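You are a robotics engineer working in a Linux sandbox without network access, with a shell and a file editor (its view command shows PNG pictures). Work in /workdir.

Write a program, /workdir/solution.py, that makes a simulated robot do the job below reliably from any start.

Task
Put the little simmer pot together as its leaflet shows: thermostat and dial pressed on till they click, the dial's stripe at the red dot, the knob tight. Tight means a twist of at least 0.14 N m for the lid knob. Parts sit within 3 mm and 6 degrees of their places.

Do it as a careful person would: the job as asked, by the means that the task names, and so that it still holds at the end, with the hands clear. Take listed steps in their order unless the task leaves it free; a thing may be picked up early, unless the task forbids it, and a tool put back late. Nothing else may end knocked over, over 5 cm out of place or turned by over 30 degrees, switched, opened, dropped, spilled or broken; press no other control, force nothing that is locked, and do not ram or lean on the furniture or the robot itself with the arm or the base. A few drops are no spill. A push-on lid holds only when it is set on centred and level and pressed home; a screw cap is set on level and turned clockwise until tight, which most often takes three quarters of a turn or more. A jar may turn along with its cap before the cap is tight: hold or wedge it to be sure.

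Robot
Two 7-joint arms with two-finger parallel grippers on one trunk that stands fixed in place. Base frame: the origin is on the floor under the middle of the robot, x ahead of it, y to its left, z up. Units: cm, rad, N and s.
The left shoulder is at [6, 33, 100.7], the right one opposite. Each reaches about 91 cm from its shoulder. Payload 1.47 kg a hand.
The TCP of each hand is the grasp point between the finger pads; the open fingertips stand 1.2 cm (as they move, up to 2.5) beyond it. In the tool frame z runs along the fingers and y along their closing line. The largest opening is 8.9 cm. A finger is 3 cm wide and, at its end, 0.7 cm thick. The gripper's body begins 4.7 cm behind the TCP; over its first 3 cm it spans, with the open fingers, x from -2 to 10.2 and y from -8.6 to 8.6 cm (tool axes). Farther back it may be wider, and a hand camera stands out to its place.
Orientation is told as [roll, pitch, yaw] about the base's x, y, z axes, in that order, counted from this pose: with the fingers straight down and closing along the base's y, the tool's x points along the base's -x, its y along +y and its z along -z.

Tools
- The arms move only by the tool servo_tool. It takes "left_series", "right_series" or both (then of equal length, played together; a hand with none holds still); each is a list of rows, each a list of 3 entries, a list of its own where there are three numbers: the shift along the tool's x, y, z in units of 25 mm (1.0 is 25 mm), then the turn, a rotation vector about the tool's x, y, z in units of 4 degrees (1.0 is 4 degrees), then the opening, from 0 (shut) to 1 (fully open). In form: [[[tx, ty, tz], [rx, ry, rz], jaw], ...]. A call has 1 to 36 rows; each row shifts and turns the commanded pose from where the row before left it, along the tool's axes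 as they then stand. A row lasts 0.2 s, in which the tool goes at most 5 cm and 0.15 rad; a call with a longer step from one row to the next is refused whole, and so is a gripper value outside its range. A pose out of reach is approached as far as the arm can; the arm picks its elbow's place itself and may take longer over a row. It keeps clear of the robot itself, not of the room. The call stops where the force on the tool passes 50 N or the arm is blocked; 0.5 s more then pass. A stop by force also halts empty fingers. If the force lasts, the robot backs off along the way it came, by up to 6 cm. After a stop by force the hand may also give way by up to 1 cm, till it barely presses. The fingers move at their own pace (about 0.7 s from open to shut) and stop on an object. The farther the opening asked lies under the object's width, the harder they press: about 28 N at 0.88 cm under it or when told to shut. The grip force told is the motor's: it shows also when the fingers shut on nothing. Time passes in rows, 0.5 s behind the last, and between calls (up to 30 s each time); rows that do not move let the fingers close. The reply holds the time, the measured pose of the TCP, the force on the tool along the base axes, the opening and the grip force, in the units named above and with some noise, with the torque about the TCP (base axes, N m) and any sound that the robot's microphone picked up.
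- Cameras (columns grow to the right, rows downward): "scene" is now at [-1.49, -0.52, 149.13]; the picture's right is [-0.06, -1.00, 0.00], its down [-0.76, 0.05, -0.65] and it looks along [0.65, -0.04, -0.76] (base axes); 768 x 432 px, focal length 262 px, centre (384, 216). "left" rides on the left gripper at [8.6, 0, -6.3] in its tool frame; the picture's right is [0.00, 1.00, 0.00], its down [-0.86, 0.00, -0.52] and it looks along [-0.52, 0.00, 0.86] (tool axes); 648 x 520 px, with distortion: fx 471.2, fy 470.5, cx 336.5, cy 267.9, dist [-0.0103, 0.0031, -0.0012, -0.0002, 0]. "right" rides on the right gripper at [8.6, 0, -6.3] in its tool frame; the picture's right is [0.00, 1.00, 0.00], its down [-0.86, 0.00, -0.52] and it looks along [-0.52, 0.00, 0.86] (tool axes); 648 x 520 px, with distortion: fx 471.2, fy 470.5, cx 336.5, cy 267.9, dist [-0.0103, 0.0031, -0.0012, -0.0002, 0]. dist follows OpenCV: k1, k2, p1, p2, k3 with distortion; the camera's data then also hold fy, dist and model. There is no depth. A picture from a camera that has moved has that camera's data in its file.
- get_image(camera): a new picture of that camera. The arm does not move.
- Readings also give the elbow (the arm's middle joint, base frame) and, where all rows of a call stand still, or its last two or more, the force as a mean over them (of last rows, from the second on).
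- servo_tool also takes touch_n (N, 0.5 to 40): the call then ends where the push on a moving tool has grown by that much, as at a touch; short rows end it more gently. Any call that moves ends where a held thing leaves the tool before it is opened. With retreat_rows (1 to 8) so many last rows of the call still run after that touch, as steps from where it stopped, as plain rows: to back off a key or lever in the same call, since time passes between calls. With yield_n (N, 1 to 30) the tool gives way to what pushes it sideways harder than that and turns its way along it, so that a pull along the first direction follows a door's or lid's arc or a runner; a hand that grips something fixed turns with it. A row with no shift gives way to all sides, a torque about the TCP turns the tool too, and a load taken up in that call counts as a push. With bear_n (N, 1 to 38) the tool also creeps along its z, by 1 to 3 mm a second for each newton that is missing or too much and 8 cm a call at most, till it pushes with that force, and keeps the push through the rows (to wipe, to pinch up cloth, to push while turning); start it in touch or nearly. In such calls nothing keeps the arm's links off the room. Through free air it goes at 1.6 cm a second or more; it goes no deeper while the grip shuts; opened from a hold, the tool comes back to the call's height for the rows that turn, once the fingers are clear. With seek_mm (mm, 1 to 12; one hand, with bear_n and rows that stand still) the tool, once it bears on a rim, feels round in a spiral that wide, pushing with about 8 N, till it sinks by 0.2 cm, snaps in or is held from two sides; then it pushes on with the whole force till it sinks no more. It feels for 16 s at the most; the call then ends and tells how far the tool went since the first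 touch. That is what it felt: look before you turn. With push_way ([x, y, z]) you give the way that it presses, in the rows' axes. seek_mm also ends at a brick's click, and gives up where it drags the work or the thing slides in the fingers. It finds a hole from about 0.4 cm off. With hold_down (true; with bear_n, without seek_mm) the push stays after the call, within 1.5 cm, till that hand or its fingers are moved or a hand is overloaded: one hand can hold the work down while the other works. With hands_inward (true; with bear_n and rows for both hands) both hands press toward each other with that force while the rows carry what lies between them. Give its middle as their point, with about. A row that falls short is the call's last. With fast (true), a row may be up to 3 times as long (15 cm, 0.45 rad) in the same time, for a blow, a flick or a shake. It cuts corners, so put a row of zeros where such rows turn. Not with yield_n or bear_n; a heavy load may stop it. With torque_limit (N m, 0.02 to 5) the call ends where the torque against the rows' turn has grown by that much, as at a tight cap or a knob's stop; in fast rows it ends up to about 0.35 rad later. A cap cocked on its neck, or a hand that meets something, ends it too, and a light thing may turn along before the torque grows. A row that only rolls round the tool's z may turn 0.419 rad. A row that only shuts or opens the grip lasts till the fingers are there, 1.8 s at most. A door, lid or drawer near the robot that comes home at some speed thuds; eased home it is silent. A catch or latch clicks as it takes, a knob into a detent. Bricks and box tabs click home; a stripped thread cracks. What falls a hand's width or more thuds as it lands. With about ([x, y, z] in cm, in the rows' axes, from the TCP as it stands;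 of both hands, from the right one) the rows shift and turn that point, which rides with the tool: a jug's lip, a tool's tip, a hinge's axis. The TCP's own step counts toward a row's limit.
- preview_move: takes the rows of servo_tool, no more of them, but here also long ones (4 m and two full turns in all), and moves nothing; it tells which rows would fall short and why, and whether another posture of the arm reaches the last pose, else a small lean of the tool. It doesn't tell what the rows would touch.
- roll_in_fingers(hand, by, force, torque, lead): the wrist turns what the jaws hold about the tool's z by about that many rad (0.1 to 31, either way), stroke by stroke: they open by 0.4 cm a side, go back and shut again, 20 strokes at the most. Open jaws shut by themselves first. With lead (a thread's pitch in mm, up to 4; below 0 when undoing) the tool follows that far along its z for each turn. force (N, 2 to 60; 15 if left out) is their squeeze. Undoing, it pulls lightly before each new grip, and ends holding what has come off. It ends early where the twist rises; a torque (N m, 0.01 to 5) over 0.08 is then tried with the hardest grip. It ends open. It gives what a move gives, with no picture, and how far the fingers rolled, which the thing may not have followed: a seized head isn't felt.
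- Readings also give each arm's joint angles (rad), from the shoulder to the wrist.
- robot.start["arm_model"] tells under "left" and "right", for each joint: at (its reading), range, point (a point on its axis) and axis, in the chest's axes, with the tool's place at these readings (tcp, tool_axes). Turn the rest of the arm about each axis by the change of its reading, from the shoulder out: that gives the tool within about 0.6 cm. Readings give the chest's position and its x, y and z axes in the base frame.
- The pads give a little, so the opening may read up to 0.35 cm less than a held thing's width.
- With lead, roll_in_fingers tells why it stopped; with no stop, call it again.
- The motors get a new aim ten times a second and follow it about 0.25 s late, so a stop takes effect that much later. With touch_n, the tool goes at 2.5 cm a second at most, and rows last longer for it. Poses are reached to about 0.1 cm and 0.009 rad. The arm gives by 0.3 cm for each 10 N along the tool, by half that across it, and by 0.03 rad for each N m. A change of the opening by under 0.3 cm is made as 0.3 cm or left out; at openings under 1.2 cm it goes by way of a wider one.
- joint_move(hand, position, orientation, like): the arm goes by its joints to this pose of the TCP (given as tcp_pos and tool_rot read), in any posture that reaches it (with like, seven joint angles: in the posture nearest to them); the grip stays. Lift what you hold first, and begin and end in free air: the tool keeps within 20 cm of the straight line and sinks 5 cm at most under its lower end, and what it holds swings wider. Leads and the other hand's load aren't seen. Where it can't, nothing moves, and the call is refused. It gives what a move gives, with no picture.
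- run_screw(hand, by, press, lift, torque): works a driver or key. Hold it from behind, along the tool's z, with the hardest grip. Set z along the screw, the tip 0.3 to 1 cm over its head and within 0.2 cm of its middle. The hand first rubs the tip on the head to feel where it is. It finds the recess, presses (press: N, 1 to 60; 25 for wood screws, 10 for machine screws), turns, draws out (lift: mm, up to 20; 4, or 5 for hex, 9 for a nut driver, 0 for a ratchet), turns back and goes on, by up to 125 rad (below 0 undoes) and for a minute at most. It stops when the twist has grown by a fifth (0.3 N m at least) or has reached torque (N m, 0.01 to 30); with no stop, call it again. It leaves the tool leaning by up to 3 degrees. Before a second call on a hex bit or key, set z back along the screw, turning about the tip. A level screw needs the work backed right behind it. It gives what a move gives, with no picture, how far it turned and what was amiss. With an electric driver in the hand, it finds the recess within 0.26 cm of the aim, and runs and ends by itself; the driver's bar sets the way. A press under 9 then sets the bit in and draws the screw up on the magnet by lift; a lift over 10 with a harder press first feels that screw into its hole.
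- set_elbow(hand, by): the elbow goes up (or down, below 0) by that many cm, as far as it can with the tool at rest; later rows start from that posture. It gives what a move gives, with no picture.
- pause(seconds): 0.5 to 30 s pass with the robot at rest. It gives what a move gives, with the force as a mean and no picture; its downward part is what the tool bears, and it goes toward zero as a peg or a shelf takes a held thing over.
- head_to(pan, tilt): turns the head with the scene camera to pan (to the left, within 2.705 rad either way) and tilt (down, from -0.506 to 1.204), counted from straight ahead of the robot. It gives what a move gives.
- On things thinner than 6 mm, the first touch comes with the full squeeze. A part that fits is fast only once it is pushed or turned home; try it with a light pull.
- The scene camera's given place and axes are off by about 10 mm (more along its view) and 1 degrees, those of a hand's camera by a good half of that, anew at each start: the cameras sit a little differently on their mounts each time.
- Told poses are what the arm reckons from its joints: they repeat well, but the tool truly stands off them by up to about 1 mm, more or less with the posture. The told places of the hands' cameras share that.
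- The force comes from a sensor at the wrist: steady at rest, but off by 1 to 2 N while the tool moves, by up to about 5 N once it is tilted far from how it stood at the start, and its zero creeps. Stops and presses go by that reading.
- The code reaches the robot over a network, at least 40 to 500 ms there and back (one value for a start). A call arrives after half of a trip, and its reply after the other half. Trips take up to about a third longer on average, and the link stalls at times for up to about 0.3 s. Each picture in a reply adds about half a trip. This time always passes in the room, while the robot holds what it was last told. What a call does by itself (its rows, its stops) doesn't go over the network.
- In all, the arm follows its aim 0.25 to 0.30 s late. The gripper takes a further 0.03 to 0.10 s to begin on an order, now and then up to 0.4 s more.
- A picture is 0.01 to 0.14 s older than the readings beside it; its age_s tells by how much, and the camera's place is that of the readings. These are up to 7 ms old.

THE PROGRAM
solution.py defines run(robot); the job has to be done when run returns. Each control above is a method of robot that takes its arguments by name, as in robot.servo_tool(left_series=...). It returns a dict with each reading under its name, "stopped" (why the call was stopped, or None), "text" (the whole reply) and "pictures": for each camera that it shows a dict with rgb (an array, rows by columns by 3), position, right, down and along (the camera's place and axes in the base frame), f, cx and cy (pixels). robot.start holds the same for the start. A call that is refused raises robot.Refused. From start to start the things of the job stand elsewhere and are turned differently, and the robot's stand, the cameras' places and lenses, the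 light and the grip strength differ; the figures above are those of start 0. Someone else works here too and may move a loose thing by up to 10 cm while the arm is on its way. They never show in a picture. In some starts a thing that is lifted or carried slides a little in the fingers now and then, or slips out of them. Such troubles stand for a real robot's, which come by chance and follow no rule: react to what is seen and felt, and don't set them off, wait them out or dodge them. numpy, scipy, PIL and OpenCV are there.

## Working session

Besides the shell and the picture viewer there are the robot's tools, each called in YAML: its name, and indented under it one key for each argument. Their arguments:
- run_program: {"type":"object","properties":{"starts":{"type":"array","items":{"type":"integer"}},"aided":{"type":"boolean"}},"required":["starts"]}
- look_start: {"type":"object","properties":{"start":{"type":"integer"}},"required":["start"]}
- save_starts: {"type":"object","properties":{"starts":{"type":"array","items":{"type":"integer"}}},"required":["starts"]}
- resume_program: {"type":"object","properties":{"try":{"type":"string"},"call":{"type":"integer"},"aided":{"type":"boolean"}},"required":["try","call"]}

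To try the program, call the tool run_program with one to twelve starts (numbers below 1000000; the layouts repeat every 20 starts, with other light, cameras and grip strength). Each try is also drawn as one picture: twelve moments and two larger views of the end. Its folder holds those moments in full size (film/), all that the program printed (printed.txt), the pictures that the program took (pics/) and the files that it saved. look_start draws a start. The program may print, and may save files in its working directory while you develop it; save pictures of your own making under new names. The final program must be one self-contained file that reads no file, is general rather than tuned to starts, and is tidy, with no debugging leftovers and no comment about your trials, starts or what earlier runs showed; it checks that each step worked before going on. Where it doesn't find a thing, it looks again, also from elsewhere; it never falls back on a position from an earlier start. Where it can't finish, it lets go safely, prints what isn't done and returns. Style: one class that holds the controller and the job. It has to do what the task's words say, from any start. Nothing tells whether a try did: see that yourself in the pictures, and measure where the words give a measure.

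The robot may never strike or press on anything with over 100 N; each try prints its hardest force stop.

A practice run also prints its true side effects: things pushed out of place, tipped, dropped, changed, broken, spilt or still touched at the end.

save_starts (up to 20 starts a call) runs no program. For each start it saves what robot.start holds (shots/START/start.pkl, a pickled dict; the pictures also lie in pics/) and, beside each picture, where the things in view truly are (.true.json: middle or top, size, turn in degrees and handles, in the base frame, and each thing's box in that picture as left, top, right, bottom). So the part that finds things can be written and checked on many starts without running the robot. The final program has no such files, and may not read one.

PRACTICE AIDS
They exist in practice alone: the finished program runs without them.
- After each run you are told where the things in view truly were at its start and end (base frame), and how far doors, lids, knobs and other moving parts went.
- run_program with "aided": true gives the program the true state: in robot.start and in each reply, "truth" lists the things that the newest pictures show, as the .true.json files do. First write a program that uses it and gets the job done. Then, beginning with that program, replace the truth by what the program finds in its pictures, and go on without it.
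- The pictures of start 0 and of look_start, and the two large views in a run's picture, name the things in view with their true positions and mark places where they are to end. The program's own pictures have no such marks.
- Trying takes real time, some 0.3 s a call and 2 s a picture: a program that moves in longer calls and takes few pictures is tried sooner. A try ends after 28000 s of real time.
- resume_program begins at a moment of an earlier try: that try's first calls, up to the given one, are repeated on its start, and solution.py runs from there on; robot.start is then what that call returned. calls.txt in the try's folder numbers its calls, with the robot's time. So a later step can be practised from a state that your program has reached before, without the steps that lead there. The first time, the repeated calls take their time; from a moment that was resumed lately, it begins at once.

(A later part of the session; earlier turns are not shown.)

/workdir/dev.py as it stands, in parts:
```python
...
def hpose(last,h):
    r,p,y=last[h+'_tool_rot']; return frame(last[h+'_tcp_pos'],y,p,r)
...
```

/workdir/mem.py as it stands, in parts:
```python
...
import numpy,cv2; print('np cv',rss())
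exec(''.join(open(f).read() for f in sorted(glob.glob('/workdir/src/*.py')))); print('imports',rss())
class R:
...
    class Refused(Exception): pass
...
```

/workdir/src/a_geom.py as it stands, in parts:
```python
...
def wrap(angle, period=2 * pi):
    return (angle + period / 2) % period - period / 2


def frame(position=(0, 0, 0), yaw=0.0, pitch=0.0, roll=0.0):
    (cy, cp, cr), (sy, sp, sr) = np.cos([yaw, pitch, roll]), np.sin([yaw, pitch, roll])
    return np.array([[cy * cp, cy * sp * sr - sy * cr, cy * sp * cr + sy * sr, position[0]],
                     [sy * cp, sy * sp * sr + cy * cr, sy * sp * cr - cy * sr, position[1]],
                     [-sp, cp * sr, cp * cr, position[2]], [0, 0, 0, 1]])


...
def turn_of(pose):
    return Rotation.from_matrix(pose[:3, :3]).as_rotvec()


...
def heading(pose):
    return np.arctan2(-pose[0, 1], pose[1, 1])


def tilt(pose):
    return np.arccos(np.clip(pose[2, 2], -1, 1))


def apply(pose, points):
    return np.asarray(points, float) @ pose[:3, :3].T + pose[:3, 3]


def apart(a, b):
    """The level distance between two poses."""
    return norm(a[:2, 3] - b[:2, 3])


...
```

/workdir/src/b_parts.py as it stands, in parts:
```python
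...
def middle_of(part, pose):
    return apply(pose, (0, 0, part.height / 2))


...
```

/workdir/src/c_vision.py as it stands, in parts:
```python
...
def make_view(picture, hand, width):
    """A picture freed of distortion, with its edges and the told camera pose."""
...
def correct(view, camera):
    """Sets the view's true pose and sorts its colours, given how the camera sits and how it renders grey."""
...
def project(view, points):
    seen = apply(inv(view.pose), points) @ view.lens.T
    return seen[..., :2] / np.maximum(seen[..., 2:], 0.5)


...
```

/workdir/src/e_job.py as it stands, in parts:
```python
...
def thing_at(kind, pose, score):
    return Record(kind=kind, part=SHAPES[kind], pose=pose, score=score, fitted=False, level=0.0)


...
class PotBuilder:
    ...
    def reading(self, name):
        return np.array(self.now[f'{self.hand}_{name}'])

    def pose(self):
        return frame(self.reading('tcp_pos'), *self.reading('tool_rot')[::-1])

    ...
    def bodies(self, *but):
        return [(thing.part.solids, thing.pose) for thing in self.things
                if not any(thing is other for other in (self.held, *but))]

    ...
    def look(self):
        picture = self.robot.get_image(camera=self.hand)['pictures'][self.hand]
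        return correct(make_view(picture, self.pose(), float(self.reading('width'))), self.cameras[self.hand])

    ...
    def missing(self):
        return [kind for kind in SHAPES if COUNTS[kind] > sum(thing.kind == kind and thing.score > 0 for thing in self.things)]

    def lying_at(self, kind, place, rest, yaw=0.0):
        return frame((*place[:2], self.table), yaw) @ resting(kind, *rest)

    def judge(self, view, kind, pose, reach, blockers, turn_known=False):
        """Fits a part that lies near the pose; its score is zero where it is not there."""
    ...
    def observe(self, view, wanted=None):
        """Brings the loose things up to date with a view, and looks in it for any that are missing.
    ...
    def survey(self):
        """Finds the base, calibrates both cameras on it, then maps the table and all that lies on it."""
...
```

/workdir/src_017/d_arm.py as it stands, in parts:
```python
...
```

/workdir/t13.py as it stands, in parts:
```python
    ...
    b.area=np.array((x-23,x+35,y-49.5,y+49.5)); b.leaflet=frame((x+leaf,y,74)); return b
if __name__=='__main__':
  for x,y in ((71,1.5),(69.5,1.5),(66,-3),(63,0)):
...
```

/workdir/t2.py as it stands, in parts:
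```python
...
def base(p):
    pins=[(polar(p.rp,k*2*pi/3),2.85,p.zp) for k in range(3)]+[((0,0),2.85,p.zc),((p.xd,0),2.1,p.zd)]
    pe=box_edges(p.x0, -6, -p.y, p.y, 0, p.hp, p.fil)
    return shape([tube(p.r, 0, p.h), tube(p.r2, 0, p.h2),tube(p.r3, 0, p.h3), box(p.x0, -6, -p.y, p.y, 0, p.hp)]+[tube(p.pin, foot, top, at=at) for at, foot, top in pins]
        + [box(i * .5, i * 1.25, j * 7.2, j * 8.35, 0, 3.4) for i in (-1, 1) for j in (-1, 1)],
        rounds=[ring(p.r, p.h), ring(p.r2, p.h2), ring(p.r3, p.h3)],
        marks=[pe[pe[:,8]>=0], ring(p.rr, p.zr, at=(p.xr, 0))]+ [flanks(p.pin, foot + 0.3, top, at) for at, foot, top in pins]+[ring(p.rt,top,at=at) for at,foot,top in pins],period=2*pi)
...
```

```bash
cd /workdir && cat > rep.py <<'E'
import resource,sys,glob,pickle,time
exec(''.join(open(f).read() for f in sorted(glob.glob('/workdir/src/*.py'))))
np.set_printoptions(precision=2,suppress=True,linewidth=200)
def kind_of(t): return t['name'].split()[-1]
def check(t,T):
    c=middle_of(t.part,t.pose); C=[x for x in T if kind_of(x)==t.kind]
    if not C: return '?'
    x=min(C,key=lambda x:norm(c[:2]-x['centre'][:2])); e=norm(c[:2]-x['centre'][:2]); dt=np.degrees(tilt(t.pose))-x['tilt']; da=0
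    if t.part.period and x['tilt']<10: da=np.degrees(wrap(heading(t.pose)-np.radians(x['yaw'])-{'dial':-pi/2,'shield':pi/2,'plate':pi/2}.get(t.kind,0),t.part.period))
    return '' if t.kind=='base' or (e<0.4 and abs(dt)<25 and abs(da)<8) else '!!(e%.1f t%.0f a%.0f)'%(e,dt,da)
class R:
    start=pickle.load(open('shots/11/start.pkl','rb'))
    class Refused(Exception): pass
class Rep(PotBuilder):
    n=0; T=[]
    def travel(s,g): pass
    def look_at(s,*a): return s.look()
    def search_for(s,*a): pass
    def look(s):
        r=pickle.load(open(s.F[s.n],'rb')); s.n+=1; s.now=r['last']; s.T=s.T+r['truth']
        return correct(make_view(r['pictures'][s.hand], s.pose(), float(s.reading('width'))), s.cameras[s.hand])
def load(f):
    r=pickle.load(open(f,'rb')); b=Rep(R); b.hand=list(r['pictures'])[0]; b.cameras,b.table,b.area,b.leaflet=r['cameras'],r['table'],r['area'],r['leaflet']; b.F=[f]
    for k,P,s,fit_,held in r['things']:
        t=thing_at(k,P,s); t.fitted=fit_; b.things.append(t)
        if held: b.held=t; b.hold=r['hold']
    b.base=b.things[0] if b.things else None
    return b,b.look()
if __name__=='__main__':
  for d in sys.argv[2:]:
    F=sorted(glob.glob(f'runs/{d}/im*.pkl'))
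    if sys.argv[1]=='survey':
        b=Rep(R); b.F=F; t=time.time()
        try: b.survey()
        except Exception as e: print(d,'EXC',repr(e)); continue
        print(d,'%.0fs'%(time.time()-t),resource.getrusage(0).ru_maxrss//1024,'MB missing',b.missing(),'min %.2f'%min(t.score for t in b.things),[t.kind+'%.2f'%t.score+check(t,b.T) for t in b.things if check(t,b.T)],flush=True)
    else:
        out=[]
        for f in F[13:]:
            b,v=load(f)
            if b.held: continue
            L=[t for t in b.things if not t.fitted and norm(project(v,middle_of(t.part,t.pose))-(336,268))<130 and norm(v.pose[:3,3]-t.pose[:3,3])<36 and t.pose[2,3]<b.table+2.8 and apart(t.pose,b.base.pose)>10]
            for t in L[:1]:
                bl=b.bodies(t); sc=[b.judge(v,t.kind,b.lying_at(t.kind,middle_of(t.part,t.pose),r),1.0,bl)[1] for r in t.part.rests]
                b.missing=lambda:[]; b.observe(v,t); out.append('%s:%s%s%s'%(f[-12:-9].strip('_m'),t.kind[:5],np.round(sc,2),check(t,b.T)))
        print(d,' '.join(out),flush=True)
E
(timeout 570 python3 rep.py survey 017_start{40,41,44,45,46,49,50,51,52,55} > f1.txt 2>&1 &) ; timeout 570 python3 rep.py close 017_start{46,59,51,45} 016_start{13,17,8,3} > f2.txt 2>&1; cat f2.txt
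```

```text
017_start46 14:knob[0.85 0.   0.   0.  ] 018:shiel[0.76] 022:space[0.8 0. ] 024:therm[0.71 0.   0.  ] 028:space[0.78 0.  ] 032:space[0.77 0.  ] 036:space[0.79 0.  ] 040:plate[0.75] 044:shell[0.68] 048:handl[0.86 0.   0.   0.  ] 52:handl[0.72 0.58 0.68 0.6 ] 54:handl[0.87 0.   0.   0.  ] 57:crock[0.72] 58:crock[0.78] 62:lid[0.92] 66:knob[0.7 0.  0.  0. ]
017_start59 14:dial[0.73 0.37 0.55] 018:shiel[0.77] 022:therm[0.  0.8 0. ] 024:therm[0.78 0.   0.  ] 028:space[0.79 0.  ] 032:space[0.8 0. ] 036:space[0.67 0.  ] 040:plate[0.78] 044:shell[0.64] 48:knob[0.79 0.   0.   0.  ] 52:handl[0.81 0.   0.   0.  ] 56:crock[0.75] 60:lid[0.93] 64:knob[0.68 0.   0.   0.  ]
017_start51 14:dial[0.67 0.43 0.51] 18:dial[0.58 0.38 0.75] 24:dial[0.58 0.41 0.74] 30:dial[0.57 0.38 0.75] 36:dial[0.58 0.39 0.78] 42:dial[0.57 0.41 0.77]
017_start45 14:dial[0.69 0.37 0.46] 018:shiel[0.77] 022:shiel[0.73] 028:shiel[0.75] 034:shiel[0.75] 040:shiel[0.75] 046:shiel[0.73]
016_start13 14:dial[0.63 0.44 0.45] 018:shiel[0.73] 022:therm[0.77 0.   0.  ] 026:space[0.84 0.  ] 030:space[0.78 0.  ] 34:space[0.83 0.  ] 038:plate[0.76] 042:shell[0.71] 046:handl[0.72 0.55 0.   0.  ] 50:handl[0.76 0.   0.   0.  ] 56:crock[0.58] 60:lid[0.8] 64:knob[0.65 0.   0.   0.  ]
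016_start17 14:dial[0.69 0.44 0.52] 018:shiel[0.77] 022:therm[0.   0.77 0.  ] 24:therm[0. 0. 0.]!!(e1.2 t0 a0) 25:therm[0.   0.79 0.  ] 27:therm[0.67 0.5  0.  ] 31:space[0.81 0.  ] 035:space[0.74 0.  ] 039:space[0.75 0.  ] 043:plate[0.78] 047:shell[0.66] 051:handl[0.81 0.   0.   0.  ] 55:handl[0.82 0.   0.   0.  ] 59:crock[0.7] 63:lid[0.81] 67:knob[0.72 0.   0.   0.  ]
016_start8 14:dial[0.68 0.   0.45] 018:shiel[0.7] 022:space[0.66 0.  ] 026:space[0.71 0.  ] 030:space[0.81 0.  ] 034:space[0.71 0.  ] 038:plate[0.71] 042:shell[0.64] 046:handl[0.79 0.   0.   0.  ] 50:handl[0.84 0.   0.   0.  ] 54:crock[0.71] 58:lid[0.91] 62:knob[0.68 0.   0.   0.  ]
016_start3 14:dial[0.66 0.39 0.48] 17:space[0.75 0.53] 018:shiel[0.75] 022:therm[0.   0.79 0.  ]!!(e0.5 t0 a0) 24:therm[0.   0.53 0.  ]!!(e0.6 t0 a0) 25:therm[0.   0.75 0.  ] 27:therm[0.64 0.   0.  ] 31:space[0.85 0.  ] 35:space[0.81 0.  ] 039:space[0.83 0.  ] 042:handl[0.81 0.   0.   0.  ] 043:plate[0.74] 047:shell[0.61] 51:handl[0.77 0.   0.   0.  ] 54:crock[0.71] 55:handl[0.72 0.6  0.   0.71] 59:crock[0.81] 63:lid[0.94] 67:lid[0.93] 71:knob[0.63 0.   0.   0.  ]
```

```bash
cd /workdir && sleep 200; cat f1.txt
```

```text
017_start40 60s 300 MB missing [] min 0.66 ['lid0.85!!(e0.5 t0 a0)', 'handle0.80!!(e0.4 t0 a1)', 'knob0.69!!(e0.4 t0 a0)']
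017_start41 52s 300 MB missing [] min 0.50 ['handle0.87!!(e0.5 t0 a3)', 'spacer0.80!!(e0.4 t0 a0)', 'handle0.80!!(e0.9 t0 a1)', 'dial0.70!!(e0.6 t0 a1)', 'lid0.58!!(e0.5 t0 a0)', 'crock0.50!!(e0.4 t0 a0)']
017_start44 53s 300 MB missing [] min 0.55 ['thermostat0.55!!(e0.4 t0 a0)']
017_start45 51s 300 MB missing [] min 0.69 []
017_start46 56s 300 MB missing [] min 0.69 []
017_start49 64s 300 MB missing [] min 0.68 ['handle0.86!!(e0.6 t0 a0)']
```

```bash
cd /workdir && cat > t15.py <<'E'
exec(open('rep.py').read().split("if __name__")[0])
for d in sys.argv[1:]:
    b=Rep(R); b.F=sorted(glob.glob(f'runs/{d}/im*.pkl')); b.detect=lambda *a:None; b.survey()
    B=[t for t in b.T if kind_of(t)=='base'][0]; a=np.radians(B['yaw']); c=B['centre']
    print(d,b.n,'base err',b.base.pose[:3,3]-(c[0]-2.9*np.sin(a),c[1]+2.9*np.cos(a),74),[(h,c.mount[:3,3],np.degrees(turn_of(c.mount)),c.offset) for h,c in b.cameras.items()])
E
python3 t15.py 017_start{40,41,44,49,45}; sleep 120; cat f1.txt | tail -4
```

```text
017_start40 13 base err [0.08 0.11 0.04] [('right', array([ 0.01, -0.05, -0.43]), array([ 0.32, -0.21,  0.31]), array([-0.07,  0.01,  0.  ])), ('left', array([ 0.06, -0.15,  0.42]), array([ 0.24, -0.23,  0.1 ]), array([ 0.12, -0.02,  0.  ]))]
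017_start41 13 base err [-0.18 -0.02  0.83] [('right', array([0.07, 0.15, 0.93]), array([ 0.03,  0.28, -1.83]), array([-0.02, -0.07,  0.09])), ('left', array([0.28, 1.04, 1.13]), array([0.18, 0.73, 0.01]), array([0.03, 0.11, 0.62]))]
017_start44 13 base err [-0.2   0.05  0.04] [('right', array([-0.45,  0.2 ,  0.5 ]), array([ 0.31,  0.47, -0.47]), array([0.01, 0.06, 0.04])), ('left', array([ 0.07,  0.06, -0.19]), array([ 0.02, -0.43,  0.26]), array([-0.06, -0.1 , -0.  ]))]
017_start49 13 base err [-0.02  0.04  0.01] [('right', array([-0.77, -0.5 ,  0.39]), array([-0.16,  0.37, -1.31]), array([-0.03, -0.05, -0.01])), ('left', array([ 0.05,  0.02, -0.52]), array([ 0.21, -0.11, -0.27]), array([0.08, 0.01, 0.02]))]
017_start45 13 base err [-0.07 -0.02 -0.12] [('right', array([ 0.25, -0.35,  1.46]), array([-0.1 , -0.43,  0.18]), array([0.07, 0.  , 0.01])), ('left', array([-0.26, -0.68,  0.18]), array([-0.06, -0.71, -0.02]), array([-0.12,  0.02, -0.  ]))]
017_start46 56s 300 MB missing [] min 0.69 []
017_start49 64s 300 MB missing [] min 0.68 ['handle0.86!!(e0.6 t0 a0)']
017_start50 73s 300 MB missing [] min 0.64 []
017_start51 59s 300 MB missing [] min 0.56 []
```

```bash
cd /workdir && cat src/d_arm.py
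```

```text
# ----------------------------------------------------------------------------------------------- arms

SIDES = {'right': -1, 'left': 1}
FLIP = np.diag([-1.0, 1, -1, 1])
FULLY_OPEN = 8.9
CAMERA, SIGHT = np.array((-8.615, 0, 6.3)), np.array((0.517, 0, -0.856))
JOINT_LOW, JOINT_HIGH = np.array((-2.9, -1.9, -1, 0.3, -2.2, 0.3, -2.8)), np.array((2.9, 1.9, 1, 3.0, 2.2, 2.9, 2.8))
LONGEST_REACH = 63.3


def make_arm(start, hand):
    model, chest = start['arm_model'][hand], frame(start['chest position'])
    chest[:3, :3] = np.array(start['chest axes']).T
    tool = frame(model['tcp'])
    tool[:3, :3] = np.array(model['tool_axes']).T
    points = apply(chest, model['point'])
    return Record(side=SIDES[hand], joints=np.array(model['at']), points=points, shoulder=points[0],
                  axes=np.array(model['axis']) @ chest[:3, :3].T, pose=chest @ tool @ FLIP)


def arm_at(arm, joints):
    """The hand's pose at these joint angles, and a point and the axis of each joint."""
    moved, points, axes = np.eye(4), [], []
    for point, axis, angle in zip(arm.points, arm.axes, joints - arm.joints):
        points.append(apply(moved, point))
        axes.append(moved[:3, :3] @ axis)
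        turn = nudge((*point, *axis * angle))
        turn[:3, 3] -= turn[:3, :3] @ point
        moved = moved @ turn
    return moved @ arm.pose, np.array(points), np.array(axes)


def bearing(arm, point):
    return np.arctan2(point[1] - arm.shoulder[1], point[0] - arm.shoulder[0])


def stretch(arm, pose):
    """About how far the wrist is from the shoulder, and how far it is rolled, with the hand at a pose."""
    x, y, z = apply(inv(pose), arm.shoulder)
    return np.hypot(np.hypot(x, y) - 7.6, z - 24.7), arm.side * np.arctan2(-y, x)


def posture(arm, pose):
    """Joint angles for a pose with the elbow above the arm's line, or None."""
    length, roll = stretch(arm, pose)
    if length > LONGEST_REACH + 1:
        return None
    joints = np.array((-arm.side * bearing(arm, pose[:3, 3]), 0.1, 0, 1.7, 0, 1.3, roll))
    for _ in range(40):
        reached, points, axes = arm_at(arm, joints)
        miss = np.r_[pose[:3, 3] - reached[:3, 3], 30 * turn_of(pose @ inv(reached))]
        if abs(miss).max() < 0.05:
            joints[6] = wrap(joints[6])
            inside = (joints > JOINT_LOW).all() and (joints < JOINT_HIGH).all()
            return joints if inside and norm(points[5] - arm.shoulder) < LONGEST_REACH else None
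        slopes = np.c_[np.cross(axes, reached[:3, 3] - points), 30 * axes].T * (np.arange(7) != 2)
        change = np.linalg.solve(slopes.T @ slopes + 0.3 * np.eye(7), slopes.T @ miss)
        joints += change / max(1, abs(change).max() / 0.4)
    return None


def swing(start, end):
    return np.linspace(start, end, int(abs(end - start).max() / 0.12) + 2)


def arm_balls(arm, joints):
    """Balls (middle, radius) that hold the forearm, which bulges to its right, and the wrist."""
    pose, points, axes = arm_at(arm, joints)
    elbow, wrist = points[3], points[5]
    right = -axes[3] * np.sign(axes[3] @ np.cross((0, 0, 1), wrist - arm.shoulder))
    middles = [elbow + 6.1 * right, (elbow + wrist) / 2 + 4.9 * right, elbow, (elbow + wrist) / 2, wrist,
               *apply(pose, [(0, 0, 17), (0, 0, 24)])]
    return np.c_[middles, (7, 7, 7, 7, 7, 5, 5.5)]


def aimed_at(point, span, yaw, pitch):
    """The pose of a hand whose camera looks at the point from that far."""
    return frame(point, yaw, pitch) @ frame(-CAMERA - span * SIGHT)


def told_offset(views):
    """The shift between the frames in which a hand and its camera are told; the camera may sit anywhere on its axis."""
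    slopes = np.vstack([np.c_[np.eye(3), view.told[:3, 2]] for view in views])
    gaps = np.concatenate([apply(view.hand, CAMERA) - view.told[:3, 3] for view in views])
    return np.linalg.lstsq(slopes, gaps, rcond=None)[0][:3]


def fingertips_on(point, yaw, pitch, width):
    """The pose of a hand whose lowest fingertip edge has its middle at the point."""
    return frame(point, yaw, pitch) @ frame((-1.5 * np.sign(pitch), 0, fingertip(width)))


def arm_solids(arm, pose, width):
    """A hand and its arm as obstacles."""
    tubes = [tube(radius, z - radius, z + radius, at=(x, y)) for x, y, z, radius in arm_balls(arm, posture(arm, pose))]
    return [(hand_solids(width), pose), (np.array(tubes), np.eye(4))]


def rows_along(start, legs, jaw):
    """Rows for servo_tool that go straight to each (pose, longest shift of a row) in turn."""
    rows = []
    for goal, stride in legs:
        whole = inv(start) @ goal
        count = int(max(norm(whole[:3, 3]) / stride, norm(turn_of(whole)) / 0.1)) + 1
        poses = [between(start, goal, k / count) @ FLIP for k in range(count + 1)]
        for move in (inv(a) @ b for a, b in zip(poses, poses[1:])):
            rows.append([(move[:3, 3] / 2.5).tolist(), (turn_of(move) / np.radians(4)).tolist(), jaw])
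        start = goal
    return rows
```

```bash
cd /workdir && cat > t16.py <<'E'
from dev import *
def rows(F,h):
    out=[]
    for f in F:
        if h not in f: continue
        r=pickle.load(open(f,'rb')); p=r['pictures'][h]; H=hpose(r['last'],h)
        told=frame(p['position']); told[:3,:3]=np.c_[p['right'],p['down'],p['along']]
        out.append(Record(hand=H,told=told))
    return out
for d in sorted(glob.glob('runs/01[4-7]*')):
    F=sorted(glob.glob(d+'/im*.pkl'))[:13]; s=d[5:]
    for h in ('right','left'):
        V=rows(F,h); 
        if len(V)<4: continue
        cal=V[1:5] if h=='right' else V[:4]
        def sol(V):
            A=np.vstack([np.c_[np.eye(3),v.told[:3,2]] for v in V]); g=np.concatenate([apply(v.hand,CAMERA)-v.told[:3,3] for v in V]); x=np.linalg.lstsq(A,g,rcond=None)[0]; return x,np.std(A@x-g)
        x,e=sol(cal); y,e2=sol(V); s+='  %s %s %.3f %s'%(h[0],x,e,y[2:])
        if 'start41' in d and h=='left':
            for v in V: print(apply(inv(v.hand),v.told[:3,3]), v.told[:3,2], np.degrees(np.arccos(apply(frame()@inv(v.hand)*1,v.hand[:3,3]+v.told[:3,2])@SIGHT/norm(SIGHT))))
    print(s)
E
python3 t16.py; cat runs/017_start41/printed.txt | head -3 | cut -c1-300
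```

```text
014_start14  r [0.08 0.01 0.06 0.02] 0.018 [0.06 0.03]  l [-0.14 -0.01  0.02  0.03] 0.030 [0.04 0.04]
014_start2  r [-0.01 -0.06  0.   -0.04] 0.026 [ 0.01 -0.03]  l [0.03 0.1  0.06 0.05] 0.020 [0.06 0.05]
014_start8  r [-0.04 -0.03  0.02 -0.29] 0.011 [ 0.02 -0.28]  l [ 0.09  0.02 -0.02 -0.03] 0.014 [-0. -0.]
015_start13  r [-0.04  0.06  0.06  0.01] 0.013 [0.05 0.01]  l [ 0.09 -0.1   0.03  0.02] 0.035 [0.02 0.03]
015_start8  r [-0.04 -0.05  0.04 -0.28] 0.013 [ 0.02 -0.28]  l [ 0.11  0.02  0.02 -0.02] 0.025 [0.04 0.  ]
016_start13  r [-0.07  0.05  0.05  0.01] 0.021 [0.05 0.  ]  l [ 0.09 -0.11  0.01 -0.04] 0.019 [ 0.03 -0.01]
016_start17  r [-0.06 -0.03 -0.03 -0.03] 0.024 [-0.01 -0.02]  l [0.07 0.02 0.05 0.04] 0.018 [0.05 0.04]
016_start3  r [-0.07 -0.01  0.05  0.03] 0.015 [0.05 0.03]  l [ 0.1  -0.05 -0.02 -0.03] 0.033 [-0.01 -0.02]
016_start8  r [-0.05 -0.02  0.04 -0.29] 0.010 [ 0.05 -0.27]  l [ 0.09  0.05 -0.02 -0.03] 0.011 [-0.02 -0.02]
017_start40  r [-0.07  0.01  0.   -0.03] 0.011 [ 0.03 -0.  ]  l [ 0.12 -0.02  0.   -0.  ] 0.021 [0.01 0.01]
[-8.93 -0.06  6.14] [ 0.52  0.06 -0.86] nan
[-8.88  0.16  6.01] [-0.06  0.43 -0.9 ] 0.3536739834209784
[-8.79  0.14  6.13] [-0.04  0.   -1.  ] 0.3732921306095155
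[-8.75 -0.12  6.13] [ 0.1  -0.5  -0.86] nan
[-8.93  0.04  6.06] [-0.    0.14 -0.99] 0.626566984281017
[-8.99  0.08  6.04] [-0.    0.33 -0.94] 0.8071765859446448
017_start41  r [-0.02 -0.07  0.09  0.04] 0.020 [0.02 0.01]  l [0.03 0.11 0.62 0.51] 0.087 [0.67 0.56]
017_start44  r [0.01 0.06 0.04 0.01] 0.016 [0.04 0.01]  l [-0.06 -0.1  -0.   -0.01] 0.018 [0. 0.]
017_start45  r [ 0.07  0.    0.01 -0.03] 0.018 [ 0.01 -0.02]  l [-0.12  0.02 -0.    0.01] 0.011 [-0.  0.]
017_start46  r [0.05 0.03 0.08 0.05] 0.016 [0.12 0.09]  l [-0.09 -0.04  0.01  0.  ] 0.034 [0.04 0.02]
017_start49  r [-0.03 -0.05 -0.01 -0.04] 0.030 [ 0.01 -0.03]  l [ 0.08  0.01  0.02 -0.01] 0.015 [0.03 0.01]
017_start50  r [-0.02 -0.02 -0.02 -0.03] 0.029 [ 0.01 -0.  ]  l [ 0.07  0.05 -0.02 -0.02] 0.025 [-0.  0.]
017_start51  r [0.06 0.07 0.02 0.  ] 0.016 [0.05 0.03]  l [-0.11 -0.09 -0.01  0.01] 0.038 [-0.    0.01]
017_start52  r [ 0.08 -0.04  0.04  0.02] 0.016 [0.04 0.02]  l [-0.1   0.1   0.02 -0.  ] 0.009 [ 0.02 -0.01]
017_start55  r [-0.02 -0.05  0.03  0.  ] 0.028 [0.04 0.01]  l [0.06 0.06 0.04 0.02] 0.023 [0.02 0.01]
017_start56  r [ 0.08 -0.01 -0.   -0.03] 0.016 [ 0.02 -0.01]  l [-0.11  0.03 -0.   -0.01] 0.032 [0.01 0.  ]
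017_start59  r [-0.09 -0.05  0.04  0.04] 0.022 [0.02 0.01]  l [0.11 0.08 0.02 0.01] 0.021 [0. 0.]/workdir/t16.py:20: RuntimeWarning: invalid value encountered in arccos
  for v in V: print(apply(inv(v.hand),v.told[:3,3]), v.told[:3,2], np.degrees(np.arccos(apply(frame()@inv(v.hand)*1,v.hand[:3,3]+v.told[:3,2])@SIGHT/norm(SIGHT))))
```

```bash
cd /workdir && ls && wc -l src/*.py
```

```text
ba.py
bias.py
build.py
cal7.pkl
col.py
dev.py
ed.py
edges.py
exp1.py
exp2.py
exp3.py
f1.txt
f2.txt
fa.py
fake.py
fake2.py
fk.sh
gather.py
geo.py
hook.py
ik.py
lib0.py
lib1.py
mem.py
mont.py
mounts.pkl
pics
pk.py
rep.py
rows.pkl
runs
shots
show.sh
solution.py
src
src_017
start0
t1.py
t10.py
t11.py
t12.py
t13.py
t14.py
t15.py
t16.py
t2.py
t3.py
t4.py
t5.py
t6.py
t7.py
t8.py
t9.py
tune.py
undef.py
v
x1.py
  170 src/a_geom.py
  200 src/b_parts.py
  317 src/c_vision.py
  111 src/d_arm.py
  837 src/e_job.py
 1635 total
```

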